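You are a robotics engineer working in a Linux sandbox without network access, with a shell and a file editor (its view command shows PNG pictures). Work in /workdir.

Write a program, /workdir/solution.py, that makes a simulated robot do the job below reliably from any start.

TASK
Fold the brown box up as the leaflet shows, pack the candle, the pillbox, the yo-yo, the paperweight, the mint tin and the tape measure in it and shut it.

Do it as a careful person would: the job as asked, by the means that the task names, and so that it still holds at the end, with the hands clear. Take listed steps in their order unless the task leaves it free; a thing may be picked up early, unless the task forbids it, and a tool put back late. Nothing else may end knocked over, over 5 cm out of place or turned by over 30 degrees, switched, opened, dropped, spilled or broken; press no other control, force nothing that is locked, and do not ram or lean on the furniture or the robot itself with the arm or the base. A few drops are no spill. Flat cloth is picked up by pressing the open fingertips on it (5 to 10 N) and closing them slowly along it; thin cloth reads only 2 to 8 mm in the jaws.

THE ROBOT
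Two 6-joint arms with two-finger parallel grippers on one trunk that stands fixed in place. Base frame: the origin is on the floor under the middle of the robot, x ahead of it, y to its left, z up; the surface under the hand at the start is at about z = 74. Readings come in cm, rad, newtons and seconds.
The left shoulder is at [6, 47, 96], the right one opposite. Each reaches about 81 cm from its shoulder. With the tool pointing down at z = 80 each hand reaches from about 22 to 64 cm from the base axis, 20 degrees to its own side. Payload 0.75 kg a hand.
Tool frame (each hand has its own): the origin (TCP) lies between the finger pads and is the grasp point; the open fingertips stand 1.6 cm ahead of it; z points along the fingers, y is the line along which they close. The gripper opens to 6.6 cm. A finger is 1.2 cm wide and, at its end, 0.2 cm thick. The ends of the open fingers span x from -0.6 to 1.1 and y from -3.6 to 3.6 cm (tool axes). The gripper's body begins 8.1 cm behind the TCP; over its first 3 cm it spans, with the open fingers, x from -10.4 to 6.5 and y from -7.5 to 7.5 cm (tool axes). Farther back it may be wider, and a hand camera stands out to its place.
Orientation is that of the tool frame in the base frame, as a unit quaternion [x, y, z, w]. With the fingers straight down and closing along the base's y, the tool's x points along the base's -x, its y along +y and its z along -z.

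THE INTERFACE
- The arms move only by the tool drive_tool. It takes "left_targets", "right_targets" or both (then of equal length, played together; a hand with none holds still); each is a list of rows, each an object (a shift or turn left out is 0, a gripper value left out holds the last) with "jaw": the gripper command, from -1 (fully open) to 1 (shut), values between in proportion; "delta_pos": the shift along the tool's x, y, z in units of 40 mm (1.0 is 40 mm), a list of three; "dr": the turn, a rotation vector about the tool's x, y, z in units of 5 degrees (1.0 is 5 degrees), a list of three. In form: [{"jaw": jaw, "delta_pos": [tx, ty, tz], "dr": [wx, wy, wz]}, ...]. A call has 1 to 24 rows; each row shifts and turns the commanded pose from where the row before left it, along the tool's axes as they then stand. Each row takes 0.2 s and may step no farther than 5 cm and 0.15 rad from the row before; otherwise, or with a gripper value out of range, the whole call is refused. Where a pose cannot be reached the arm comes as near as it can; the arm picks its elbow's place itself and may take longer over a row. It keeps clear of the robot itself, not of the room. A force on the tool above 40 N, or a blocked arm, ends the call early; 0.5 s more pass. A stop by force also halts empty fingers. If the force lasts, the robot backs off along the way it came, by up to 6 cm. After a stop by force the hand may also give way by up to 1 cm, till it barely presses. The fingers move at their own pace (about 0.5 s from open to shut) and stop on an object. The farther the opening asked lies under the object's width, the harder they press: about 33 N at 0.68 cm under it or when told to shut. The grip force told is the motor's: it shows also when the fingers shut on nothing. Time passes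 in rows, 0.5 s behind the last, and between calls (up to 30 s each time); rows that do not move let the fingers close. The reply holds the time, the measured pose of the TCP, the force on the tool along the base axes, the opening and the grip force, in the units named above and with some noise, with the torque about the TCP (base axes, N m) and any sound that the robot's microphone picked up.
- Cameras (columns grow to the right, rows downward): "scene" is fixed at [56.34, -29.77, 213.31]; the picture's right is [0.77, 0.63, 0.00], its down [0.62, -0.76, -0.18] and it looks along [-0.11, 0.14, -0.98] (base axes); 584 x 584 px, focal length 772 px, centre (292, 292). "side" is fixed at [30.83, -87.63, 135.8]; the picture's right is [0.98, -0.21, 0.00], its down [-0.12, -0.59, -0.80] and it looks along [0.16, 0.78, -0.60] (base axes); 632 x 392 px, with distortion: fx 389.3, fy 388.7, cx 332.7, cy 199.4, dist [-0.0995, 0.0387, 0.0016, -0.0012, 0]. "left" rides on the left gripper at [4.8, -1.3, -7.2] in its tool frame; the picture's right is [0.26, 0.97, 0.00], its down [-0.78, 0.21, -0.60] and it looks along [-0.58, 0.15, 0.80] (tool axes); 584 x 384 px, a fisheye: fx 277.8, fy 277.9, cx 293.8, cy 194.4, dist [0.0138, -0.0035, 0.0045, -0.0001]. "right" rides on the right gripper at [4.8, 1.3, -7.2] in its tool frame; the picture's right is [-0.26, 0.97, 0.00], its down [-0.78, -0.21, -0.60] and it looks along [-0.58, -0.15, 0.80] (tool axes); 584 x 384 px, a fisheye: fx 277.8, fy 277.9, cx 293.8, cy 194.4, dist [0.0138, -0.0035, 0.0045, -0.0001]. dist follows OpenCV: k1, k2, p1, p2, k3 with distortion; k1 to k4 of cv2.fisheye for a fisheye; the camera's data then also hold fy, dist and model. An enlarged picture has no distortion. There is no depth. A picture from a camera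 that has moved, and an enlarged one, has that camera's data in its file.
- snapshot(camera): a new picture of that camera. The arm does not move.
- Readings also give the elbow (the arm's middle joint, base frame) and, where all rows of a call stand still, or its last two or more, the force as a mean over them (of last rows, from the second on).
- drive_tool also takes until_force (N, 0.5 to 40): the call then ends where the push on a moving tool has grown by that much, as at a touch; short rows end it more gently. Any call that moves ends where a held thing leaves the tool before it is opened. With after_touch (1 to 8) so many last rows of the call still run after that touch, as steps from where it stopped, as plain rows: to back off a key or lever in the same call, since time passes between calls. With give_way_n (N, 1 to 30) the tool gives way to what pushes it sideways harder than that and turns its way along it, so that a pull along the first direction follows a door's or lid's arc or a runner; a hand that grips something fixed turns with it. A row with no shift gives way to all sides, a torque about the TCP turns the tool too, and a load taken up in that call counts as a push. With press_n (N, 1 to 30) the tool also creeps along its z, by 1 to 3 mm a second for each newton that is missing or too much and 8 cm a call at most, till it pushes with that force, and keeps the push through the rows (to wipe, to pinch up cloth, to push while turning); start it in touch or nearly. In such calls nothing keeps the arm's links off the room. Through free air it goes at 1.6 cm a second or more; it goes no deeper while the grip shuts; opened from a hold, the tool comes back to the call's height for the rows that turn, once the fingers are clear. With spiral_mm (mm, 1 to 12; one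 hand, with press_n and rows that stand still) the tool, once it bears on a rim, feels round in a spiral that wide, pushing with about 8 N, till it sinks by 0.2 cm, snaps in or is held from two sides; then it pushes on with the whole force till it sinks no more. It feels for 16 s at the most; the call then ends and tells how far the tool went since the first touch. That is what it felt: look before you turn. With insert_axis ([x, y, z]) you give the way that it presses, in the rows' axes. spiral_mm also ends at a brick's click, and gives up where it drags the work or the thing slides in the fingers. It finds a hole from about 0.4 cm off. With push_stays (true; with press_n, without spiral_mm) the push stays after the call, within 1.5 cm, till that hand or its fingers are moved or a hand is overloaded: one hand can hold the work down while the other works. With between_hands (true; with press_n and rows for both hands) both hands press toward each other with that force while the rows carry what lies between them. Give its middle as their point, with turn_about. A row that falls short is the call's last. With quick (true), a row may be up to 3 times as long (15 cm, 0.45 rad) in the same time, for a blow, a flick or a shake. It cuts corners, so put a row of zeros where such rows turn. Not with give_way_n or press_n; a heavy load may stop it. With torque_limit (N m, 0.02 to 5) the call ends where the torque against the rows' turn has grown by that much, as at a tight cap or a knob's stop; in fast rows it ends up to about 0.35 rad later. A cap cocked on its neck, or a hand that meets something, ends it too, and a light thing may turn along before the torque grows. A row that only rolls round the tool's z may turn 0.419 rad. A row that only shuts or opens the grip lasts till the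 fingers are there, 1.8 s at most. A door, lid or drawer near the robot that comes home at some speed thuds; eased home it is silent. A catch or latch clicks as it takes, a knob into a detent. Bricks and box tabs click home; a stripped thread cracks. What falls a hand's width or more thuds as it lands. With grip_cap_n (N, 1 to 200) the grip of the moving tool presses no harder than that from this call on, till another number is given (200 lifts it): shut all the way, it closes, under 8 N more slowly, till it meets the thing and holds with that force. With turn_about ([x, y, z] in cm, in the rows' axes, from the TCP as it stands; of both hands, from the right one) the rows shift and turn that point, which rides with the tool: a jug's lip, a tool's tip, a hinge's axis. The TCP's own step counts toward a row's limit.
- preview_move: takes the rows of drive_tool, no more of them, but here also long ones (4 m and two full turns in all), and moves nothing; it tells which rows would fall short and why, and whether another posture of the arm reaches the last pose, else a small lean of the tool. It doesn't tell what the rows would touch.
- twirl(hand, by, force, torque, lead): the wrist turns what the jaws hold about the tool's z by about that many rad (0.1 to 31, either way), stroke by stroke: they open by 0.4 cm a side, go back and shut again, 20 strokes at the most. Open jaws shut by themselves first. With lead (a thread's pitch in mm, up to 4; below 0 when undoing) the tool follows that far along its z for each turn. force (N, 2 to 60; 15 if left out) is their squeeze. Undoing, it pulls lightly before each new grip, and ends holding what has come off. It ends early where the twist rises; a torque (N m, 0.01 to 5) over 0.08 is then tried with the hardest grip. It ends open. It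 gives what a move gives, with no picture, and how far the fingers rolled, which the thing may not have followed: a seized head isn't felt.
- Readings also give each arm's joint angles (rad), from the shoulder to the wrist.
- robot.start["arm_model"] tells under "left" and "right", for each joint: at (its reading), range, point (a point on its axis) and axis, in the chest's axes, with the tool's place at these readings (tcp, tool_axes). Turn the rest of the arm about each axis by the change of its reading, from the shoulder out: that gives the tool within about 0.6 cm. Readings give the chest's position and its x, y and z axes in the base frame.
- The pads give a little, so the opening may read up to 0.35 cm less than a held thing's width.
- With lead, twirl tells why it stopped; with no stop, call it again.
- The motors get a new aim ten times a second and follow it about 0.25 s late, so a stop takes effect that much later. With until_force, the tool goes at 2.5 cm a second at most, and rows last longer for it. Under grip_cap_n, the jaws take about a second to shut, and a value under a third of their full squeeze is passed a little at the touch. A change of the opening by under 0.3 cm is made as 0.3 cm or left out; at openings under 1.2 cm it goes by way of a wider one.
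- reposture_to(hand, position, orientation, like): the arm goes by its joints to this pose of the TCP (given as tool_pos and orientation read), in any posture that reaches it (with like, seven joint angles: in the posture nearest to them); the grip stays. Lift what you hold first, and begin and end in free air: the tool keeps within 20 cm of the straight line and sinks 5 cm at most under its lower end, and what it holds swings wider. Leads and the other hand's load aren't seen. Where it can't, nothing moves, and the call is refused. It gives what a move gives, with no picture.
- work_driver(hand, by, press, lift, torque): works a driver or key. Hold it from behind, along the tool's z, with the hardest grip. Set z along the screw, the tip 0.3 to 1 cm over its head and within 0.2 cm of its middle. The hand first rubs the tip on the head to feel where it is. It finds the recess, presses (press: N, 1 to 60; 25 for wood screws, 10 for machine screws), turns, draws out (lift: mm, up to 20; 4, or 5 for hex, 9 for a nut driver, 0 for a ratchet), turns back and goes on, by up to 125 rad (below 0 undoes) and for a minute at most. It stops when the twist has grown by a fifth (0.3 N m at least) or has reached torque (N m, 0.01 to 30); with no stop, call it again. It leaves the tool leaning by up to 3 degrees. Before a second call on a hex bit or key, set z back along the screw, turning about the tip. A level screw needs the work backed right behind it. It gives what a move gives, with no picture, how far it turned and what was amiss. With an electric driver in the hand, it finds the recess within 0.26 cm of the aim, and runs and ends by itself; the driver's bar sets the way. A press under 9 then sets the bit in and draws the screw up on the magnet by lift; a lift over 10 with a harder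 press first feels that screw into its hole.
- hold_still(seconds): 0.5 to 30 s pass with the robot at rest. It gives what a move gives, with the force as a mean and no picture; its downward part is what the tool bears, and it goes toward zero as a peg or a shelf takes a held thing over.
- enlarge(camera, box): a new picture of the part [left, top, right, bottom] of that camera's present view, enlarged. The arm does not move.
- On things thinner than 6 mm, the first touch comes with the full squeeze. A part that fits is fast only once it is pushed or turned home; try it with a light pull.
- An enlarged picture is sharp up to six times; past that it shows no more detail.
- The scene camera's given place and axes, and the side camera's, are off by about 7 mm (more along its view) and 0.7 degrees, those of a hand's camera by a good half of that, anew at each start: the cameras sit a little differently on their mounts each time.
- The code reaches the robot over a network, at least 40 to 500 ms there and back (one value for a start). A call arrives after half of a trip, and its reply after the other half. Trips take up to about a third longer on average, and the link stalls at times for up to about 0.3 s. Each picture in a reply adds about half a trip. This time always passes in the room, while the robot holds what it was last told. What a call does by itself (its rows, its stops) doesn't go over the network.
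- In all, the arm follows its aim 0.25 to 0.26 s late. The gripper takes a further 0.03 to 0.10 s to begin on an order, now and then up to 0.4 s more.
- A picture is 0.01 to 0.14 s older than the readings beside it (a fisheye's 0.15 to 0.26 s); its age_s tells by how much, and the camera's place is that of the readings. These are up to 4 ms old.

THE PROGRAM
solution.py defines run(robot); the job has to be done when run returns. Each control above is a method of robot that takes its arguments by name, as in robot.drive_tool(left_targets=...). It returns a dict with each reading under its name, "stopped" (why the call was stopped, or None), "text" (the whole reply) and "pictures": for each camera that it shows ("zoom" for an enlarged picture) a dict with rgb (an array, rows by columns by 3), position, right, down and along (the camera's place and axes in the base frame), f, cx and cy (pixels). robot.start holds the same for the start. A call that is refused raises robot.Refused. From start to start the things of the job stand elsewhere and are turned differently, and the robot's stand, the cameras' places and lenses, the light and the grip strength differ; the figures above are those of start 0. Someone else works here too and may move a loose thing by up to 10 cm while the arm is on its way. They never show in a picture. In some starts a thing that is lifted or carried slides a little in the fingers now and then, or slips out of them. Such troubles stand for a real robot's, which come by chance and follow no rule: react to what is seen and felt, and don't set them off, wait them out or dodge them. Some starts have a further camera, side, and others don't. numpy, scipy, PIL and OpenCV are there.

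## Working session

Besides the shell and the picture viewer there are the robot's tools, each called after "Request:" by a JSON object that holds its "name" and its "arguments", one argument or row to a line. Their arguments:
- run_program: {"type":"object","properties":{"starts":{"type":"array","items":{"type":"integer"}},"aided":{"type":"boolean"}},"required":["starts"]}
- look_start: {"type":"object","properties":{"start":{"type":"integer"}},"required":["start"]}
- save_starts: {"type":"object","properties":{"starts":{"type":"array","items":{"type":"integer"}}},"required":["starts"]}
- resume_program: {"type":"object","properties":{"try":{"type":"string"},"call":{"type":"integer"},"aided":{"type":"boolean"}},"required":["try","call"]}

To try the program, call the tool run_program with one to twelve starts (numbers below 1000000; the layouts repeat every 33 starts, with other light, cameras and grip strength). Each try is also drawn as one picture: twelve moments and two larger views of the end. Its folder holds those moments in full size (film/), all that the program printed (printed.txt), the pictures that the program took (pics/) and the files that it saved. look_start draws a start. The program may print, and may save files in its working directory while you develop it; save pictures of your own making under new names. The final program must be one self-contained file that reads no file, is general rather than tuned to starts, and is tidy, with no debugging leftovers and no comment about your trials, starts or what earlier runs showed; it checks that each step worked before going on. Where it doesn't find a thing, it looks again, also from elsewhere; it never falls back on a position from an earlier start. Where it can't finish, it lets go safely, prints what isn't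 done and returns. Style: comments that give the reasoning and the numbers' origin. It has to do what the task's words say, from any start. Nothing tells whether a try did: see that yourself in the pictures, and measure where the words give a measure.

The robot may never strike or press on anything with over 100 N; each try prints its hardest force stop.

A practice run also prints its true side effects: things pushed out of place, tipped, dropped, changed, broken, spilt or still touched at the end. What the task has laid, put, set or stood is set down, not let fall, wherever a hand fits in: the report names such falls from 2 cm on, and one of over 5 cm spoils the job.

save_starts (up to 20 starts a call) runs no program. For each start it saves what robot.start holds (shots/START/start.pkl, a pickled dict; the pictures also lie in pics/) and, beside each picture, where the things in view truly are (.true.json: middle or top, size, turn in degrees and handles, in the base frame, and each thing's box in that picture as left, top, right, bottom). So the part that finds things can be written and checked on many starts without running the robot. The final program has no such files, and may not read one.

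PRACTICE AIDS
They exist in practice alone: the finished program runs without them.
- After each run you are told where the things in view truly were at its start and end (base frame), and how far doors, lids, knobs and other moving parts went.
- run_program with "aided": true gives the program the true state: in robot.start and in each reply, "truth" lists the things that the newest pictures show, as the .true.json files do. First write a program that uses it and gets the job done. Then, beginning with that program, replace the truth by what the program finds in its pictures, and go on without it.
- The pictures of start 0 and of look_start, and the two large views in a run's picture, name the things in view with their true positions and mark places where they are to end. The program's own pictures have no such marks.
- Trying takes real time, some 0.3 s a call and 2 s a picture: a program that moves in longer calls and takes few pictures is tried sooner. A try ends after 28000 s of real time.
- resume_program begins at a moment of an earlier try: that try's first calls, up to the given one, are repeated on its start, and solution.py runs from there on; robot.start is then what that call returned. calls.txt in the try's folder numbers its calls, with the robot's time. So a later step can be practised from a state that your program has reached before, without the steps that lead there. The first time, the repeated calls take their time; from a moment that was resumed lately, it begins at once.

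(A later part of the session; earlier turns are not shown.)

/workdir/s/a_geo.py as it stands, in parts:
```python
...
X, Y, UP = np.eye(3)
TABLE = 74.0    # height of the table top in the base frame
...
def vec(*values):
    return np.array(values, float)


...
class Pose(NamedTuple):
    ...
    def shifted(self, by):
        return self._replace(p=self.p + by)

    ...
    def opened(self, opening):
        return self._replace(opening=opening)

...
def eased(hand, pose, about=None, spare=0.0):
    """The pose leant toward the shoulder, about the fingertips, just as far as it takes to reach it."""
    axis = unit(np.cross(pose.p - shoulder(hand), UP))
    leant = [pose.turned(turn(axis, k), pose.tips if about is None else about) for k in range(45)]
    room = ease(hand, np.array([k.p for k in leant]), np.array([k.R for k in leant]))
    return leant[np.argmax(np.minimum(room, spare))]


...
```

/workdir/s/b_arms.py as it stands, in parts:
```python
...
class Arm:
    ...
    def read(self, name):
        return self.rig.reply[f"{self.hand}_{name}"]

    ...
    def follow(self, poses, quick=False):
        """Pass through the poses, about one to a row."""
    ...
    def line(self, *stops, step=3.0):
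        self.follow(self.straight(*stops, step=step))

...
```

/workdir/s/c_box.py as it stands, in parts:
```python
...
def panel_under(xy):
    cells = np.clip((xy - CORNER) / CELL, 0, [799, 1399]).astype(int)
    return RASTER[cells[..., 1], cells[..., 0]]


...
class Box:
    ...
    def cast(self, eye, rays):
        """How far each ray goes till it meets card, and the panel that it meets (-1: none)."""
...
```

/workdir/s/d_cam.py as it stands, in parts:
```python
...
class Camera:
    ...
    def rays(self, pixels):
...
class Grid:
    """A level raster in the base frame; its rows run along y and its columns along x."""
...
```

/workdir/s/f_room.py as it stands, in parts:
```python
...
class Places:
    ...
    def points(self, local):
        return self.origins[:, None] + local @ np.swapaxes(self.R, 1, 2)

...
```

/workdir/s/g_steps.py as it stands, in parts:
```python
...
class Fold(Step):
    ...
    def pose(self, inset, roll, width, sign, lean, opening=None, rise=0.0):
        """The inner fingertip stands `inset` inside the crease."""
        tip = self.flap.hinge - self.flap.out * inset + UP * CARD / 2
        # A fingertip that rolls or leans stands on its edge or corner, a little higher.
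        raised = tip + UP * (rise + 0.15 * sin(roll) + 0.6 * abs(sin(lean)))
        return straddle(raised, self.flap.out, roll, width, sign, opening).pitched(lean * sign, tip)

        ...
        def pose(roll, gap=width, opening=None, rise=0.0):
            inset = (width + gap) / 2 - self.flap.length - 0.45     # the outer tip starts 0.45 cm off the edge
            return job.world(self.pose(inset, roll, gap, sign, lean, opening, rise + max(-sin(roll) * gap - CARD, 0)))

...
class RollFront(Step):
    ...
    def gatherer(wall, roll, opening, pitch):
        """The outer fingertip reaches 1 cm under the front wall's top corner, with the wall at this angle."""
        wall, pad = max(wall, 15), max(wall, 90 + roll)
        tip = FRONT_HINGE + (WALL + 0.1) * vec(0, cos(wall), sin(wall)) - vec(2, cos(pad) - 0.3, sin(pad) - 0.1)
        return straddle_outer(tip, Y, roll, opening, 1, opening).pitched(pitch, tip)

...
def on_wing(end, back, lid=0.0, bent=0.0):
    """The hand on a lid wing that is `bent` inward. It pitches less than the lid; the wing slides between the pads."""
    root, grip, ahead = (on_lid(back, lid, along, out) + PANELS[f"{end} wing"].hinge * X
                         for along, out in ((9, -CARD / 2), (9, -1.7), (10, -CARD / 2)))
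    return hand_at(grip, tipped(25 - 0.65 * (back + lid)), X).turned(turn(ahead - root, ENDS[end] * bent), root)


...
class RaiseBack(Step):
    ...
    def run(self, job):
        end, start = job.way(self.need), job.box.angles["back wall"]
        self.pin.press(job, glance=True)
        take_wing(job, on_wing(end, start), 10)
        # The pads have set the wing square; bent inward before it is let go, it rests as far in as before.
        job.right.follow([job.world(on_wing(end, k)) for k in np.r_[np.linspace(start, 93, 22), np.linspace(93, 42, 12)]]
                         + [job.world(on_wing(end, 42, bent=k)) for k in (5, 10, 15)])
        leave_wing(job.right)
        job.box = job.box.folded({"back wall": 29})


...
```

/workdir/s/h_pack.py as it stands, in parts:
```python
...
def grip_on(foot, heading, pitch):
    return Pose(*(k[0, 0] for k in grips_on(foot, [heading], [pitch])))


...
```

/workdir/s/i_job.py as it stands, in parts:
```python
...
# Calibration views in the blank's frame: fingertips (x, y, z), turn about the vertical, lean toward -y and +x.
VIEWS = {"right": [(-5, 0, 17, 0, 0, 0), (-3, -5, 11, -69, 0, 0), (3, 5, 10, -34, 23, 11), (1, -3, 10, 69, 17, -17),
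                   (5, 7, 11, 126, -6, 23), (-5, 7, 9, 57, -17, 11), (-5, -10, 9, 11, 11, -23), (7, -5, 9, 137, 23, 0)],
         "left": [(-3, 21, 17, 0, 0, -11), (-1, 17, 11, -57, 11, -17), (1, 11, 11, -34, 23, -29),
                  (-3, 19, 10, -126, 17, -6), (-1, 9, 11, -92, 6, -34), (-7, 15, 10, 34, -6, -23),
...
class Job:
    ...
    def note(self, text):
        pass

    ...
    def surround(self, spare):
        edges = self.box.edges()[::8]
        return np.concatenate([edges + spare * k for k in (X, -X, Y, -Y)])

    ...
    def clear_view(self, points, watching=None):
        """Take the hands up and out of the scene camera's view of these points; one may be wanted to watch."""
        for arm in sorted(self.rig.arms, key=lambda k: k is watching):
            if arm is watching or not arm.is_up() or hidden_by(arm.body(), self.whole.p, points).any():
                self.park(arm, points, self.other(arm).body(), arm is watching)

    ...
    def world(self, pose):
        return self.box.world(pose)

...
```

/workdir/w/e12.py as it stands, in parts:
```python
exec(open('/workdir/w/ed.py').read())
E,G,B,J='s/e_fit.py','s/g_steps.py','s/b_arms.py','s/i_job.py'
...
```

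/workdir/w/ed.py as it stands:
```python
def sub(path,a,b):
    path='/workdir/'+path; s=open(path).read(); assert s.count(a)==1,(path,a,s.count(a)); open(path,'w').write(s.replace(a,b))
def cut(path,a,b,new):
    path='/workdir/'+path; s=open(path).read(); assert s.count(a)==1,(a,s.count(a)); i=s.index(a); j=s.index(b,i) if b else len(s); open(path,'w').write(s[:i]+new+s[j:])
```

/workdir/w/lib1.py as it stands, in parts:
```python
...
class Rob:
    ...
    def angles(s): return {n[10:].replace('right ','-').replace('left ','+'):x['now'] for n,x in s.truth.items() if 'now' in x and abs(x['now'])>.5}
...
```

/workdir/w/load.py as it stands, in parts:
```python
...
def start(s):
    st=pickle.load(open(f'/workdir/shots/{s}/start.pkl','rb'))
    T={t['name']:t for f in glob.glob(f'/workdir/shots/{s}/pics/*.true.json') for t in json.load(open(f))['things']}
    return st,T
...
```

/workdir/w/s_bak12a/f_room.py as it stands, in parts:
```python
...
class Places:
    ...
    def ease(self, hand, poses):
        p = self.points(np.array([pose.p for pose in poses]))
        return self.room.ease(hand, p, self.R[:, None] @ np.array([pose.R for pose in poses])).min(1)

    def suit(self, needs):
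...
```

View /workdir/w/m.png

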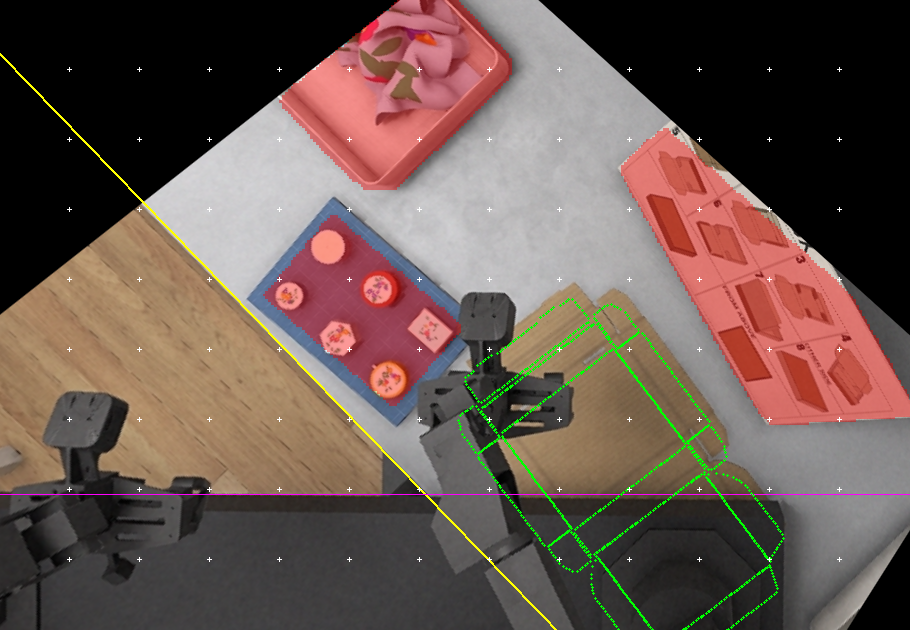

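```bash
cd /workdir; cat s/h_pack.py
```

```text
# -------------------------------------------------------------------------------------- finding the things

def regular(count, radius):
    """Corners of a regular polygon with a side facing along x; `radius` is that of its inscribed circle."""
    angles = (np.arange(count) + 0.5) * 360 / count
    return np.c_[cos(angles), sin(angles)] * radius / cos(180 / count)


def trace(corners, spacing):
    """Points along a counter-clockwise polygon, and the outward normal at each."""
    points, normals = [], []
    for a, b in zip(corners, np.roll(corners, -1, 0)):
        count = int(np.linalg.norm(b - a) / spacing) + 1
        points += [a + (b - a) * (k + 0.5) / count for k in range(count)]
        normals += [unit(vec(b[1] - a[1], a[0] - b[0]))] * count
    return np.array(points), np.array(normals)


class Kind(NamedTuple):
    """One of the things to pack, with its measured size. The fingers close along its x, across its width."""
    name: str
    width: float
    length: float
    height: float
    face: np.ndarray        # the clearest outline on its top
    period: int             # turn after which that outline looks the same; 0 for a round one
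    marks: tuple            # whether the face is printed and whether it has a red ring: 1 yes, -1 no, 0 either
    cell: tuple             # its place on the box's floor


# The cells leave about 1 cm between neighbours and to the lid's wings, and 2 cm for a finger between the rows
# and along the front and the back. The tape measure's length allows for its tab at either end.
KINDS = (Kind("candle", 4.6, 4.6, 2.6, regular(24, 2.36), 0, (-1, 0), (-6.2, -3.3)),
         Kind("pillbox", 3.9, 3.9, 1.8, regular(24, 1.94), 0, (1, -1), (-6.4, 3.1)),
         Kind("yo-yo", 5.0, 5.0, 2.6, regular(24, 1.98), 0, (1, 1), (-0.5, -3.9)),
         Kind("paperweight", 4.5, 5.2, 2.0, regular(6, 2.25), 60, (1, -1), (-0.9, 2.9)),
         Kind("mint tin", 4.2, 5.6, 1.7, regular(4, 1) * (1.93, 2.66), 180, (1, -1), (5.7, -3.5)),
         Kind("tape measure", 5.0, 6.0, 1.7, regular(24, 2.46), 0, (1, -1), (5.5, 2.7)))


class Thing(NamedTuple):
    kind: Kind
    foot: np.ndarray        # the point under its middle on the surface that bears it
    heading: float          # direction of its x
    tilt: float = 0.0       # by how much it is tipped about its x, after a fall

    def rim(self):
        """Points round the edges of its top and its underside."""
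        face, half = self.kind.face, self.kind.height / 2
        corners = face * self.kind.width / 2 / face[:, 0].max()
        edge = np.r_[corners, trace(corners, 1.0)[0]]
        body = np.array([(x, y, z) for x, y in edge for z in (-half, half)]) @ turn(X, self.tilt).T
        return self.foot + (body - body[:, 2].min() * UP) @ turn(UP, self.heading).T

    def height(self):
        return np.ptp(self.rim()[:, 2])

    def crosswise(self):
        """The same thing, to be taken by its ends."""
        kind = self.kind._replace(width=self.kind.length, length=self.kind.width, face=self.kind.face[::-1, ::-1])
        return Thing(kind, self.foot, self.heading + 90)


class TopView:
    """A picture laid flat at the height of the things' tops, in which their outlines are sought."""
    CELL, REACH = 0.125, 40     # the templates reach so many cells from their middle

    def __init__(self, camera, low, high, z):
        self.camera, self.grid, self.z = camera, Grid(low, high, self.CELL), z
        self.image = blur(self.grid.view(camera, z), 0.7)
        log = np.log(self.image + 8)
        # Edges as complex numbers of twice their direction, so that it is all one which side is the lighter,
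        # and of size 1 on their crests unless they are fainter than 0.15 a cm.
        dy, dx = np.gradient(log, self.CELL, axis=(0, 1))
        edges = ((dx + 1j * dy) ** 2).mean(-1)
        strength = np.sqrt(abs(edges)).astype(np.float32)
        self.edges = edges / (strength + 1e-6) / (cv2.dilate(strength, disc(1)) + 0.15)
        # The plain candle mottles by under 0.011 and the prints by over 0.022. Card is 0.3 redder than green,
        # the yo-yo's ring 0.42 or more.
        mottle = blur(abs(blur(log, 1) - blur(log, 4)).mean(-1), 4)
        ring = self.correlate(log[..., 0] - log[..., 1], trace(regular(24, 2.2), 0.05)[0])
        self.marks = np.dstack([(mottle - 0.016) / (mottle + 0.016), np.clip((ring - 0.38) / 0.15, -1, 1)])

    def correlate(self, image, points, weights=1.0):
        """At every cell the weighted mean of the image at these points round it."""
        kernel = np.zeros((2 * self.REACH + 1,) * 2, np.float32)
        cells = np.round(points / self.CELL).astype(int) + self.REACH
        np.add.at(kernel, (cells[:, 1], cells[:, 0]), weights / len(points))
        return cv2.filter2D(np.ascontiguousarray(image, np.float32), -1, kernel, borderType=cv2.BORDER_CONSTANT)

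    def bears_out(self, points, normals):
        """For every cell how well the edges round it follow this outline, up to 1."""
        wanted = (normals @ (1, 1j)) ** 2
        return sum(self.correlate(part(self.edges), points, part(wanted)) for part in (np.real, np.imag))

    def match(self, kind):
        """For every cell how well the kind's face fits there, and at which heading it does."""
        headings = np.arange(0, kind.period or 1, 5)
        scores = [self.bears_out(*trace(kind.face @ turn(UP, heading)[:2, :2].T, 0.05)) for heading in headings]
        unlike = sum(map(abs, kind.marks)) - self.marks @ kind.marks
        return np.max(scores, 0) * (1 - 0.15 * unlike), headings[np.argmax(scores, 0)]

    def foot_under(self, cell, height, support):
        """Where a thing stands if a point of it, so high over its foot, shows in this cell."""
        seen = vec(*self.grid.xy[cell], self.z)
        sight, ground = seen - self.camera.p, support(seen)
        return vec(*(self.camera.p + sight * (ground + height - self.camera.p[2]) / sight[2])[:2], ground)

    def find(self, kinds, allowed, support):
        """The things that show, by name; `support` gives the height of the surface under a point."""
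        matches = {kind.name: self.match(kind) for kind in kinds}
        free, found, kinds = allowed.copy(), {}, list(kinds)
        while kinds:
            kind = max(kinds, key=lambda k: (matches[k.name][0] * free).max())      # the surest match goes first
            kinds = [other for other in kinds if other is not kind]
            score, heading = matches[kind.name]
            cell = np.unravel_index((score * free).argmax(), free.shape)
            self.scores = {**getattr(self, "scores", {}), kind.name: (score * free).max()}
            if score[cell] * free[cell] > 0.57:      # the things score 0.65 or more, stray edges up to 0.55
                free &= np.linalg.norm(self.grid.xy - self.grid.xy[cell], axis=-1) > 3.2
                found[kind.name] = Thing(kind, self.foot_under(cell, kind.height, support), heading[cell])
        return found

    def find_fallen(self, kind, allowed, support):
        """The likeliest place and attitude of a thing that does not show its face, and how well they fit.

        It is known by its silhouette, and by not being of the colour of the card or the board."""
        warm, light = warmth(self.image) - self.camera.room.neutral, lightness(self.image) - self.camera.room.light
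        ground = (warm < -0.25) | ((abs(warm - CARD_WARMTH) < 0.25) & (light < 0))
        sight, level = self.grid.points(self.z).mean((0, 1)) - self.camera.p, Thing(kind, 0 * UP, 0)
        attitudes = [level._replace(heading=heading) for heading in range(0, kind.period or 1, 10)] + [
            way._replace(heading=heading, tilt=tilt) for way in [level] + [level.crosswise()] * bool(kind.period)
            for tilt in (30, 60, 90) for heading in range(0, 180 if tilt == 90 else 360, 15)]
        best = (-np.inf, None)
        for thing in attitudes:
            rim = thing.rim() - thing.height() / 2 * UP
            silhouette = cv2.convexHull((rim - rim[:, 2:] * sight / sight[2])[:, :2].astype(np.float32))[:, 0]
            inside = np.concatenate([trace(silhouette * k, 0.3)[0] for k in (0.3, 0.55, 0.8)])
            # The weakest of its four sides counts extra, or any straight edge would do for half of it.
            sides = [self.bears_out(*side) for side in zip(*(np.array_split(k, 4) for k in trace(silhouette, 0.05)))]
            score = (np.mean(sides, 0) + np.min(sides, 0) - 0.8 * self.correlate(ground, inside)) * allowed
            cell = np.unravel_index(score.argmax(), score.shape)
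            if score[cell] > best[0]:
                best = score[cell], thing._replace(foot=self.foot_under(cell, thing.height() / 2, support))
        return best[::-1]


# ------------------------------------------------------------------------------------------------- packing

PITCHES = np.arange(-50, 51, 5)     # a hand reaches farther by leaning about its closing line
HEADINGS = np.arange(0, 360, 15)
PADS = 1.05                         # how high over a thing's foot the middle of the pads holds it


def grips_on(foot, headings, pitches):
    """Tool places and axes, by heading and pitch, for a grip on the thing whose foot is given."""
    R = turn(UP, headings)[:, None] @ np.c_[Y, X, -UP] @ turn(Y, pitches)
    return foot + PADS * UP - R @ vec(0.25, 0, TIP - 0.6), R


def grip_on(foot, heading, pitch):
    return Pose(*(k[0, 0] for k in grips_on(foot, [heading], [pitch])))


def turn_between(a, b, period=360):
    return (b - a + period / 2) % period - period / 2


def cell_of(box, kind):
    return box.point(vec(*kind.cell, CARD))


class Move(NamedTuple):
    hand: str
    pick: Pose
    raised: Pose
    over: Pose
    put: Pose
    packs: bool     # whether it ends in the box


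class Transfer:
    """Plans how a thing gets to its cell: at once, or to a stop from which the right hand can take it on.

    A hand leans alike where it takes the thing and where it sets it down, so the thing stays level."""

    def __init__(self, job, thing, others, shunned):
        """`shunned` are the headings at which a grip on this thing has failed."""
        self.job, self.thing, self.kind = job, thing, thing.kind
        clutter = np.concatenate([job.box.edges()] + [other.rim() for other in others])
        self.clutter = clutter[clutter[:, 2] > TABLE + 0.6]
        # A thing that is tipped is taken at the height of its middle, by the ends of the line it is tipped about.
        self.hang = thing.height() / 2 - PADS if thing.tilt else 0.0
        self.foot = thing.foot + self.hang * UP
        self.headings = thing.heading + np.arange(0, 360, 180 if thing.tilt else self.kind.period or 15)
        self.opening = min(self.kind.width + (0.9 if job.box.holds(thing.foot) else 2), WIDE)
        self.doubt = sum((0.3 * (abs(turn_between(k, self.headings, 180)) < 35) for k in shunned), 0 * self.headings)
        self.picks = {hand: self.room_at(hand, self.foot, self.headings, self.opening) for hand in SIDE}

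    def room_at(self, hand, foot, headings, opening=None):
        """By heading and pitch, the room that arm and hand have there; to set the thing down if no opening."""
        p, R = grips_on(foot, headings, PITCHES)
        near = self.clutter[np.linalg.norm(self.clutter - foot, axis=1) < 15]
        x, y, z = np.moveaxis((near - p[..., None, :]) @ R, -1, 0)
        # The fingers are wedges that thicken by these slopes from their tips; the gripper's body follows them.
        back, span = TIP - z, (opening or self.kind.width + 0.8) / 2 + 0.15
        fingers = np.maximum.reduce([-0.2 - 0.355 * back - x, x - 0.75 - 0.22 * back, abs(y) - span - 0.44 * back, -back])
        body = np.maximum.reduce([abs(x + 2.1) - 8.6, abs(y) - 7.5, 8.2 - back])
        room = np.minimum(fingers, body).min(-1, initial=9)
        if opening is None:
            beside = abs((near - foot) @ turn(UP, headings))[..., :2] - vec(self.kind.width, self.kind.length) / 2
            room = np.minimum(room, beside.max(-1).min(-1, initial=9)[:, None])
        outline = outline_of(p, R)
        tall = self.job.room.clearance(np.maximum(outline, (-np.inf, -np.inf, TABLE + THING_TOP + 1))).min(-1)
        over_board = outline[..., HAND_OUTLINE[:, 2] < 0, 2].min(-1) - TABLE - BOARD_TOP
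        arm = np.minimum(ease(hand, p, R), 3 * over_board - 1)
        return np.minimum.reduce([room, tall / 2 + 0.1, np.where(arm > 0, 0.3 + arm / 3, arm - 1)])

    def best(self, hand, feet, headings, worth, packs, tip=0):
        """The roomiest move to one of the places; `worth` caps the merit of each place and heading.

        On its way the hand may pitch by `tip`, and the thing with it."""
        picks = np.array([np.interp(PITCHES - tip, PITCHES, row, -9, -9) for row in self.picks[hand]])
        if picks.max() < -0.5 or not len(feet):
            return None
        puts = np.minimum([self.room_at(hand, foot, headings) for foot in feet], worth[..., None])
        room = np.minimum(picks[:, None, None], puts)
        twist = abs(turn_between(self.headings[:, None], headings))
        merit = room - abs(PITCHES - tip) / 100 - (twist / 900 + self.doubt[:, None])[:, None, :, None]
        # A wall gives way by half a cm. Into the box the hand leans less, since it is less exact when it leans.
        merit[(room < -0.5) | (packs & (abs(PITCHES) > 25))] = -np.inf
        for index in np.argsort(-merit, axis=None)[:min(300, np.isfinite(merit).sum())]:
            taken, place, left, pitch = np.unravel_index(index, merit.shape)
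            pick = grip_on(self.foot, self.headings[taken], PITCHES[pitch] - tip)
            put = grip_on(feet[place], headings[left], PITCHES[pitch])
            # It is carried just clear of what lies along its way, so that it cannot fall far.
            way = np.linspace(self.foot, feet[place], 12)
            beneath = np.linalg.norm((self.clutter[:, None] - way)[..., :2], axis=-1).min(1) < 6
            height = self.clutter[beneath, 2].max(initial=TABLE + BOARD_TOP) + 1.2 + 1.5 * self.hang
            raised, over = pick.shifted((height - way[0, 2]) * UP), put.shifted((height - way[-1, 2]) * UP)
            if reaches(hand, self.job.arms[hand].straight(raised, over, put, start=pick), -0.3):
                return Move(hand, pick.opened(self.opening), raised, over, put, packs)
        return None

    def stops(self):
        """Free, level places on the table or the board, where both hands come near."""
        room = self.job.room
        feet = Grid((24, -24), (54, 24), 2).points(TABLE).reshape(-1, 3)
        off_board = room.grid.look_up(room.off_board, feet)
        feet[:, 2] += BOARD_TOP * (off_board < 0)
        x, y, _ = self.job.box.local(feet).T
        apart = np.linalg.norm((feet[:, None] - self.clutter)[..., :2], axis=-1).min(1)
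        return feet[(abs(off_board) > 3.3) & (room.support(feet) > 4) & (apart > 5)
                    & ((y > HALF_DEPTH) | (abs(x) > HALF_WIDTH))]

    def laying_flat(self):
        """A move to a stop for a thing that is tipped. On its edge, it has to be turned till it falls over."""
        feet = self.stops()
        near = 0.6 - 0.01 * np.linalg.norm(feet - self.foot, axis=1, keepdims=True)
        moves = (self.best(hand, feet, HEADINGS, near, False, tip)
                 for tip in ((60, -60, 45, -45) if self.thing.tilt == 90 else (0,)) for hand in SIDE)
        return next(filter(None, moves), None)

    def way_out(self, least):
        """For a thing with less than the least room for the fingers: poses that press on its top and slide it
        to where there is more, if possible to its cell."""
        now, cell = max(room.max() for room in self.picks.values()), cell_of(self.job.box, self.kind)
        if now >= least:
            return None
        feet = np.r_[[cell], self.foot + Grid((-3, -3), (3.1, 3.1), 1).points(0).reshape(-1, 3) @ self.job.box.R.T]
        apart = np.linalg.norm((np.linspace(self.foot, feet, 9)[..., None, :] - self.clutter)[..., :2], axis=-1).min(-1)
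        feet = feet[apart.min(0) > min(apart[0, 0], self.kind.length / 2) - 0.3]
        room = np.array([self.room_at("right", foot, self.headings, self.opening).max() for foot in feet])
        best = np.argmax(np.minimum(room, 0.3) - 0.03 * np.linalg.norm(feet - cell, axis=1))
        tops = [foot + (self.kind.height - 0.45) * UP for foot in (self.foot, feet[best])]
        merit = np.min([self.room_at("right", top, HEADINGS, 1.5) for top in tops], 0) - abs(PITCHES) / 30
        heading, pitch = np.unravel_index(merit.argmax(), merit.shape)
        if room[best] < now + 0.2 or merit.max() < -0.5:
            return None
        return [grip_on(top, HEADINGS[heading], PITCHES[pitch]).opened(1.5) for top in tops]

    def plan(self):
        if self.thing.tilt:
            return self.laying_flat()
        box = self.job.box
        cell, across = cell_of(box, self.kind), box.yaw + vec(90, -90)
        # It may stand a little off its cell where a neighbour crowds it.
        nudges = np.array([(x, y, 0) for x in (0, -0.35, 0.35) for y in (0, -0.3, 0.3)])
        cells, worth = cell + nudges @ box.R.T, 0.6 - 0.5 * np.linalg.norm(nudges, axis=1)[:, None]
        by_ends = self.kind.width > self.kind.length
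        for hand in SIDE:
            move = not by_ends and self.best(hand, cells, across, worth, True)
            if move:
                return move
        feet, into_cell = self.stops(), np.max([self.room_at("right", k, across) for k in cells], (0, 1))
        fits = (into_cell > -0.5) & (abs(PITCHES) <= 25)
        onward = np.array([(np.minimum(self.room_at("right", foot, HEADINGS, WIDE), into_cell + 1)
                            - abs(PITCHES) / 50)[:, fits].max(1, initial=-9) for foot in feet])
        alike = range(90 * by_ends, 360, self.kind.period or 15)
        onward = np.max([np.roll(onward.reshape(-1, len(HEADINGS)), k // 15, 1) for k in alike], 0)
        useful = onward.max(1) > 0
        for hand in ("left", "right"):
            move = self.best(hand, feet[useful], HEADINGS, onward[useful], False)
            if move:
                return move
        return None


class Pack(Step):
    """Each try looks for the things anew and makes one move."""
    tries = 32
    SQUEEZE = 15        # several times what the heaviest thing needs, and harmless to the tin

    def __init__(self):
        self.waiting, self.loose = list(KINDS), True
        self.set_in, self.unseen = set(), []
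        self.shunned = {kind.name: [] for kind in KINDS}
        self.failures = {kind.name: 0 for kind in KINDS}
        stop = vec(-2, HALF_DEPTH + 6.5, 0)
        self.wants = [Need("right", {k: [grip_on(vec(*kind.cell, CARD), k, 0) for kind in KINDS] for k in (90, -90)}),
                      Need("right", {k: [grip_on(stop, k, 0)] for k in (0, 90, 180, 270)}),
                      Need("left", {(k, pitch): [grip_on(stop, k, pitch)] for k in (0, 45, 180, 225) for pitch in (-20, 0, 20)})]

    @property
    def name(self):
        return "packing the " + ", the ".join(kind.name for kind in self.waiting or KINDS)

    def done(self, job):
        return not self.waiting

    def will_do(self, job):
        return not self.loose

    def needs(self, box):
        return self.wants

    def run(self, job):
        things = job.find_things()
        inside = {name for name, thing in things.items() if job.box.holds(thing.foot) and not thing.tilt}
        # A thing that fell into the box is set down anew, wherever it landed.
        self.waiting = [kind for kind in KINDS if kind.name not in self.set_in & inside
                        or np.linalg.norm(things[kind.name].foot - cell_of(job.box, kind)) > 0.9]
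        self.loose = len(inside) < len(KINDS)
        # What is tipped goes first, and what has failed again and again goes last.
        for name in sorted((kind.name for kind in self.waiting if kind.name in things),
                           key=lambda k: (self.failures[k] // 3, not things[k].tilt)):
            thing, others = things[name], [thing for other, thing in things.items() if other != name]
            self.failures[name] += 1
            for thing in [thing] + [thing.crosswise()] * (thing.kind.period == 180 and not thing.tilt):
                transfer = Transfer(job, thing, others, self.shunned[name])
                poses = name in inside and transfer.way_out(0.3 if self.failures[name] > 1 else -0.2)
                if poses:
                    self.slide(job, *poses)
                    return
                move = transfer.plan()
                if move:
                    self.bring(job, thing, self.take(job, thing, move))
                    self.failures[name] = 0
                    return
        if self.waiting:
            raise Snag("no way is found to the things that are left")

    @staticmethod
    def slide(job, start, end):
        arm = job.right
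        job.travel(arm, start.shifted(5 * UP))
        job.glance()
        arm.line(start.shifted(0.8 * UP), step=1.5)
        arm.settle(0.15, 2)
        arm.line(start, step=0.5)
        arm.bear(17)
        arm.line(end, step=0.6)
        arm.settle(0.2, 2)
        arm.unload(rise=0.5)
        arm.line(end.shifted(5 * UP))

    def confirm(self, job, thing, move):
        """Returns the move, corrected by what the hand's camera sees from close by."""
        kind, spot = thing.kind, thing.foot[:2]
        view = TopView(job.hand_view(job.arms[move.hand])[0], spot - 7, spot + 7, thing.foot[2] + kind.height)
        seen = view.find([kind], np.linalg.norm(view.grid.xy - spot, axis=-1) < 1.2, lambda point: thing.foot[2])
        if seen:
            seen = seen[kind.name]
            twist = turn(UP, np.clip(turn_between(thing.heading, seen.heading, kind.period or 1), -10, 10))
            pick, raised = (k.turned(twist, thing.foot).shifted(seen.foot - thing.foot) for k in move[1:3])
            return move._replace(pick=pick, raised=raised)
        if not any(np.linalg.norm(thing.foot - foot) < 0.5 for foot in self.unseen):
            self.unseen.append(thing.foot)      # if the scene camera sees it there again, it is believed
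            raise Snag(f"the {kind.name} is not where it was")
        return move

    def take(self, job, thing, move):
        arm, kind = job.arms[move.hand], thing.kind
        job.travel(arm, move.pick.shifted(4.8 * UP))
        if not thing.tilt:
            move = self.confirm(job, thing, move)
        self.shunned[kind.name].append(np.degrees(np.arctan2(move.pick.R[1, 1], move.pick.R[0, 1])))
        top = thing.height() / 2 + PADS if thing.tilt else kind.height
        self.lower(arm, move.pick, top + 0.3, top - 1.3)
        miss = arm.grip(0, cap=self.SQUEEZE) - kind.width
        if not (abs(miss) < 0.9 if thing.tilt else -0.5 < miss < 0.25):
            raise Snag(f"the grip on the {kind.name} is amiss")
        self.shunned[kind.name].pop()
        self.set_in.discard(kind.name)
        return move

    @staticmethod
    def lower(arm, pose, clear, probe):
        """Go down from `clear` over the pose; at `probe` over it, a hand that met something has only touched it."""
        arm.line(pose.shifted(clear * UP), step=1.5)
        arm.settle(0.1, 2)
        arm.line(pose.shifted(probe * UP), step=0.8)
        if arm.pose().p[2] > arm.goal.p[2] + 0.45:
            raise Snag("something is in the way")
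        arm.line(pose, step=0.5)

    def bring(self, job, thing, move):
        arm, kind, over, put = job.arms[move.hand], thing.kind, move.over, move.put
        arm.loaded = True
        try:
            arm.line(move.raised, step=1.5)
            for _ in range(3):
                arm.line(over, step=2)
                before = job.box
                if not (move.packs and job.box_has_moved()):
                    break
                over, put = (job.world(before.own(k)) for k in (over, put))
            self.set_down(arm, thing, put)
        except Snag:
            if arm.read("width") > kind.width - 1:      # it is still held, and goes back to where it stood
                arm.line(arm.goal.shifted((over.p - arm.goal.p) * UP), move.raised, step=2)
                self.set_down(arm, thing, move.pick.opened(None))
            raise
        finally:
            arm.loaded = False
        if move.packs:
            self.set_in.add(kind.name)

    def set_down(self, arm, thing, pose):
        kind = thing.kind
        if thing.tilt:
            # It meets the table with an edge and turns flat between the pads, or else holds the hand up.
            for rise in np.arange(2.4, -0.1, -0.4):
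                arm.line(pose.shifted(rise * UP), step=1.2)
                if arm.pose().p[2] > arm.goal.p[2] + 0.6:
                    break
        else:
            self.lower(arm, pose.shifted(-0.1 * UP), 3.4, 1.0)
        if arm.read("width") < kind.width - 1:
            raise Snag(f"the {kind.name} has slipped")
        arm.loaded = False
        arm.grip(min(kind.width + 0.8, WIDE), cap=self.SQUEEZE)
        arm.line(pose.shifted(5 * UP), step=1.2)
```

```bash
cd /workdir; sed -n 1,89p s/a_geo.py; grep -n "note\|scores" s/*.py; awk 'length>120{print FILENAME": "FNR": "length}' s/*.py
```

```text
"""Fold a roll-end mailer box from its flat blank, pack six things in it and shut it.

Lengths are in cm, forces in N, angles in degrees unless they are joint angles or named as radians.

The job follows the leaflet: side walls, ears, front wall, inner wall into its slots, lid wings and tuck,
back wall; then the things go in and the lid is shut. Every step runs in a loop of look, check, act, so a
step that did not take, or a thing that was moved, is simply met again from what the pictures show.

Two facts shape all the folding. The creases are stiffer than the blank is heavy, so a flap only folds
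while something holds the card beside its crease. And a crease springs back to about 0.55 of the angle it
was bent to, less 5 degrees, so a flap that has to stand upright is first bent nearly double.
"""
import contextlib
import copy
import re
from typing import NamedTuple, Optional

import cv2
import numpy as np
from scipy.optimize import least_squares
from scipy.spatial.transform import Rotation

# ------------------------------------------------------------------------------------------------ geometry

X, Y, UP = np.eye(3)
TABLE = 74.0    # height of the table top in the base frame
TIP = 1.75      # from the TCP to where the fingertips bear on a surface
WIDE = 6.6      # the gripper's full opening


def vec(*values):
    return np.array(values, float)


def unit(v):
    return v / np.linalg.norm(v, axis=-1, keepdims=True)


def sin(degrees):
    return np.sin(np.radians(degrees))


def cos(degrees):
    return np.cos(np.radians(degrees))


def spin(rotation_vector):
    return Rotation.from_rotvec(rotation_vector).as_matrix()


def rotation_vector(matrix):
    return Rotation.from_matrix(matrix).as_rotvec()


def turn(axis, degrees):
    """Rotation matrix, or a stack of them for an array of angles."""
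    return spin(np.multiply.outer(np.radians(degrees), axis))


class Pose(NamedTuple):
    """Place and axes of the tool, with the opening to ask for there (None keeps the last)."""
    p: np.ndarray
    R: np.ndarray
    opening: Optional[float] = None

    def shifted(self, by):
        return self._replace(p=self.p + by)

    def turned(self, rotation, about):
        return self._replace(p=about + rotation @ (self.p - about), R=rotation @ self.R)

    def pitched(self, degrees, about):
        """Leant about the closing line, which leaves the pads' planes as they are."""
        return self.turned(turn(self.R[:, 1], degrees), about)

    def opened(self, opening):
        return self._replace(opening=opening)

    @property
    def tips(self):
        """The point midway between the fingertips."""
        return self.p + self.R[:, 2] * TIP


def hand_at(tips, along, across, opening=None):
    """The pose whose fingers point `along`, close along `across` and end either side of `tips`."""
    return Pose(tips - along * TIP, np.c_[np.cross(across, along), across, along], opening)


s/e_fit.py:165:    # A rolled wall shows few lines of its own, yet one that has sprung open outscores it by more than this.
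s/f_room.py:28:    # The rim weighs as much as the shape, so a stretch of wooden floor scores nothing.
s/g_steps.py:155:        job.note(f"lift H{held}")
s/g_steps.py:164:            job.note(f"lift{arm.read('width'):.1f}/{arm.read('ft_force')[2]:.0f}")
s/g_steps.py:702:            job.note("swung")
s/g_steps.py:726:        job.note("taken")
s/g_steps.py:731:        job.note("nested")
s/g_steps.py:734:        job.note("in")
s/g_steps.py:740:        job.note("down")
s/g_steps.py:743:        job.note("left off")
s/h_pack.py:101:        scores = [self.bears_out(*trace(kind.face @ turn(UP, heading)[:2, :2].T, 0.05)) for heading in headings]
s/h_pack.py:103:        return np.max(scores, 0) * (1 - 0.15 * unlike), headings[np.argmax(scores, 0)]
s/h_pack.py:120:            self.scores = {**getattr(self, "scores", {}), kind.name: (score * free).max()}
s/i_job.py:41:    def note(self, text):
s/i_job.py:151:                self.note(f"lift found {name} {spare} {arm and arm.hand} {views[-1].scores[name]:.2f}" if spare > 5 else "none")
s/i_job.py:163:            self.note(f"lift fallen {kind.name} {thing[1:]} {thing.kind.width} {score:.2f}")
s/b_arms.py: 247: 125
s/b_arms.py: 257: 121
s/e_fit.py: 20: 126
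s/e_fit.py: 134: 121
s/g_steps.py: 599: 121
s/h_pack.py: 209: 122
s/h_pack.py: 324: 129
s/i_job.py: 151: 128
s/i_job.py: 173: 121
```

```bash
cd /workdir; sed -i '/^ *job\.note(/d; /^ *self\.note(/d; /self\.scores = /d' s/g_steps.py s/h_pack.py s/i_job.py
python3 - <<'E'
exec(open('/workdir/w/ed.py').read())
sub('s/i_job.py','''    def note(self, text):
        pass

''','')
E
awk 'length>118{print FILENAME": "FNR": "$0}' s/*.py
```

```text
s/b_arms.py: 247:             for stops in ([up.opened(None)] * 2, [up] * 2, [eased(self.hand, out)], [eased(self.hand, out.shifted(7 * UP))]):
s/b_arms.py: 257:                 self.rig.call("reposture_to", hand=self.hand, position=list(here.p + UP), like=self.read("joint angles"),
s/c_box.py: 182:                 hit = (reach > 0) & (reach < depth) & (panel_under(start[:2] + reach[..., None] * along[..., :2]) == k)
s/e_fit.py: 20:         card = box.cast(camera.p, camera.rays(pixels[:, None] + normal[:, None] * vec(-2.5, -0.4, 0.4, 2.5)[:, None]))[1] >= 0
s/e_fit.py: 134:         return [box.folded({hinge: wall, "lid": lid}) for wall, lid in sprung + held if box.angles["lid"] > 4 or not lid]
s/f_room.py: 142:         p, R = self.points(np.array([pose.p for pose in poses])), self.R[:, None] @ np.array([pose.R for pose in poses])
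s/g_steps.py: 451:         job.left.line(*(job.world(self.gatherer(95, *k, pitch)) for k in ((-36, 4.4), (-20, 3.8), (0, 3.6))), step=0.6)
s/g_steps.py: 558:     """The hand on a lid wing that is `bent` inward. It pitches less than the lid; the wing slides between the pads."""
s/g_steps.py: 578:     """Swing back wall and lid upright by a wing, while the left hand pins the floor; they rest at about 30 degrees."""
s/g_steps.py: 597:         job.right.follow([job.world(on_wing(end, k)) for k in np.r_[np.linspace(start, 93, 22), np.linspace(93, 42, 12)]]
s/h_pack.py: 208:         fingers = np.maximum.reduce([-0.2 - 0.355 * back - x, x - 0.75 - 0.22 * back, abs(y) - span - 0.44 * back, -back])
s/h_pack.py: 272:         apart = np.linalg.norm((np.linspace(self.foot, feet, 9)[..., None, :] - self.clutter)[..., :2], axis=-1).min(-1)
s/h_pack.py: 323:                       Need("left", {(k, pitch): [grip_on(stop, k, pitch)] for k in (0, 45, 180, 225) for pitch in (-20, 0, 20)})]
s/i_job.py: 7:                    (5, 7, 11, 126, -6, 23), (-5, 7, 9, 57, -17, 11), (-5, -10, 9, 11, 11, -23), (7, -5, 9, 137, 23, 0)],
s/i_job.py: 168:             self.clear_view(self.surround(3) if score > 1 else Grid((25, -55), (60, 25), 5).points(TABLE).reshape(-1, 3))
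```

```bash
cd /workdir; python3 - <<'E'
exec(open('/workdir/w/ed.py').read())
sub('s/b_arms.py','''            for stops in ([up.opened(None)] * 2, [up] * 2, [eased(self.hand, out)], [eased(self.hand, out.shifted(7 * UP))]):
''','''            out, clear = (eased(self.hand, out.shifted(k * UP)) for k in (0, 7))
            for stops in ([up.opened(None)] * 2, [up] * 2, [out], [clear]):
''')
sub('s/b_arms.py','''position=list(here.p + UP), like=self.read("joint angles"),
                              orientation=list(Rotation.from_matrix(here.R).as_quat()))''','''position=list(here.p + UP),
                              orientation=list(Rotation.from_matrix(here.R).as_quat()), like=self.read("joint angles"))''')
sub('s/c_box.py','''                hit = (reach > 0) & (reach < depth) & (panel_under(start[:2] + reach[..., None] * along[..., :2]) == k)
''','''                panel = panel_under(start[:2] + reach[..., None] * along[..., :2])
                hit = (reach > 0) & (reach < depth) & (panel == k)
''')
sub('s/e_fit.py','''        card = box.cast(camera.p, camera.rays(pixels[:, None] + normal[:, None] * vec(-2.5, -0.4, 0.4, 2.5)[:, None]))[1] >= 0
''','''        either_side = pixels[:, None] + normal[:, None] * vec(-2.5, -0.4, 0.4, 2.5)[:, None]
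        card = box.cast(camera.p, camera.rays(either_side))[1] >= 0
''')
sub('s/e_fit.py','''for wall, lid in sprung + held if box.angles["lid"] > 4 or not lid]''','''for wall, lid in sprung + held
                if box.angles["lid"] > 4 or not lid]''')
sub('s/f_room.py','''        p, R = self.points(np.array([pose.p for pose in poses])), self.R[:, None] @ np.array([pose.R for pose in poses])
''','''        p = self.points(np.array([pose.p for pose in poses]))
        R = self.R[:, None] @ np.array([pose.R for pose in poses])
''')
sub('s/g_steps.py','''        job.left.line(*(job.world(self.gatherer(95, *k, pitch)) for k in ((-36, 4.4), (-20, 3.8), (0, 3.6))), step=0.6)
''','''        job.left.line(*(job.world(self.gatherer(95, roll, opening, pitch))
                        for roll, opening in ((-36, 4.4), (-20, 3.8), (0, 3.6))), step=0.6)
''')
sub('s/g_steps.py','"""The hand on a lid wing that is `bent` inward. It pitches less than the lid; the wing slides between the pads."""','"""The hand on a lid wing that is `bent` inward. It pitches less than the lid, as the wing slides in the pads."""')
sub('s/g_steps.py','"""Swing back wall and lid upright by a wing, while the left hand pins the floor; they rest at about 30 degrees."""','"""Swing back wall and lid upright by a wing while the left hand pins the floor; they rest at 30 degrees."""')
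sub('s/g_steps.py','''        # The pads have set the wing square; bent inward before it is let go, it rests as far in as before.
        job.right.follow([job.world(on_wing(end, k)) for k in np.r_[np.linspace(start, 93, 22), np.linspace(93, 42, 12)]]
                         + [job.world(on_wing(end, 42, bent=k)) for k in (5, 10, 15)])
''','''        swing = [on_wing(end, k) for k in np.r_[np.linspace(start, 93, 22), np.linspace(93, 42, 12)]]
        # The pads have set the wing square; bent inward before it is let go, it rests as far in as before.
        job.right.follow(map(job.world, swing + [on_wing(end, 42, bent=k) for k in (5, 10, 15)]))
''')
sub('s/h_pack.py','''x - 0.75 - 0.22 * back, abs(y) - span - 0.44 * back, -back])''','''x - 0.75 - 0.22 * back,
                                     abs(y) - span - 0.44 * back, -back])''')
sub('s/h_pack.py','''        apart = np.linalg.norm((np.linspace(self.foot, feet, 9)[..., None, :] - self.clutter)[..., :2], axis=-1).min(-1)
''','''        ways = np.linspace(self.foot, feet, 9)
        apart = np.linalg.norm((ways[..., None, :] - self.clutter)[..., :2], axis=-1).min(-1)
''')
sub('s/h_pack.py','''[grip_on(stop, k, pitch)] for k in (0, 45, 180, 225) for pitch''','''[grip_on(stop, k, pitch)]
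                                    for k in (0, 45, 180, 225) for pitch''')
sub('s/i_job.py','''VIEWS = {"right": [(-5, 0, 17, 0, 0, 0), (-3, -5, 11, -69, 0, 0), (3, 5, 10, -34, 23, 11), (1, -3, 10, 69, 17, -17),
                   (5, 7, 11, 126, -6, 23), (-5, 7, 9, 57, -17, 11), (-5, -10, 9, 11, 11, -23), (7, -5, 9, 137, 23, 0)],''','''VIEWS = {"right": [(-5, 0, 17, 0, 0, 0), (-3, -5, 11, -69, 0, 0), (3, 5, 10, -34, 23, 11),
                   (1, -3, 10, 69, 17, -17), (5, 7, 11, 126, -6, 23), (-5, 7, 9, 57, -17, 11),
                   (-5, -10, 9, 11, 11, -23), (7, -5, 9, 137, 23, 0)],''')
sub('s/i_job.py','''            self.clear_view(self.surround(3) if score > 1 else Grid((25, -55), (60, 25), 5).points(TABLE).reshape(-1, 3))
''','''            anywhere = Grid((25, -55), (60, 25), 5).points(TABLE).reshape(-1, 3)
            self.clear_view(self.surround(3) if score > 1 else anywhere)
''')
E
python3 w/mock.py 0 | cut -c1-200; w/build.sh 1 "" "" ""
```

```text
0 t1257 n533 cpu11 Foldtfs>(41,-15,-8) Earfei>(38,-18,-8) RollFriis>(39,-12,4) maxpitch 25 | BAD  | GAP RollFriis:-0.8
```

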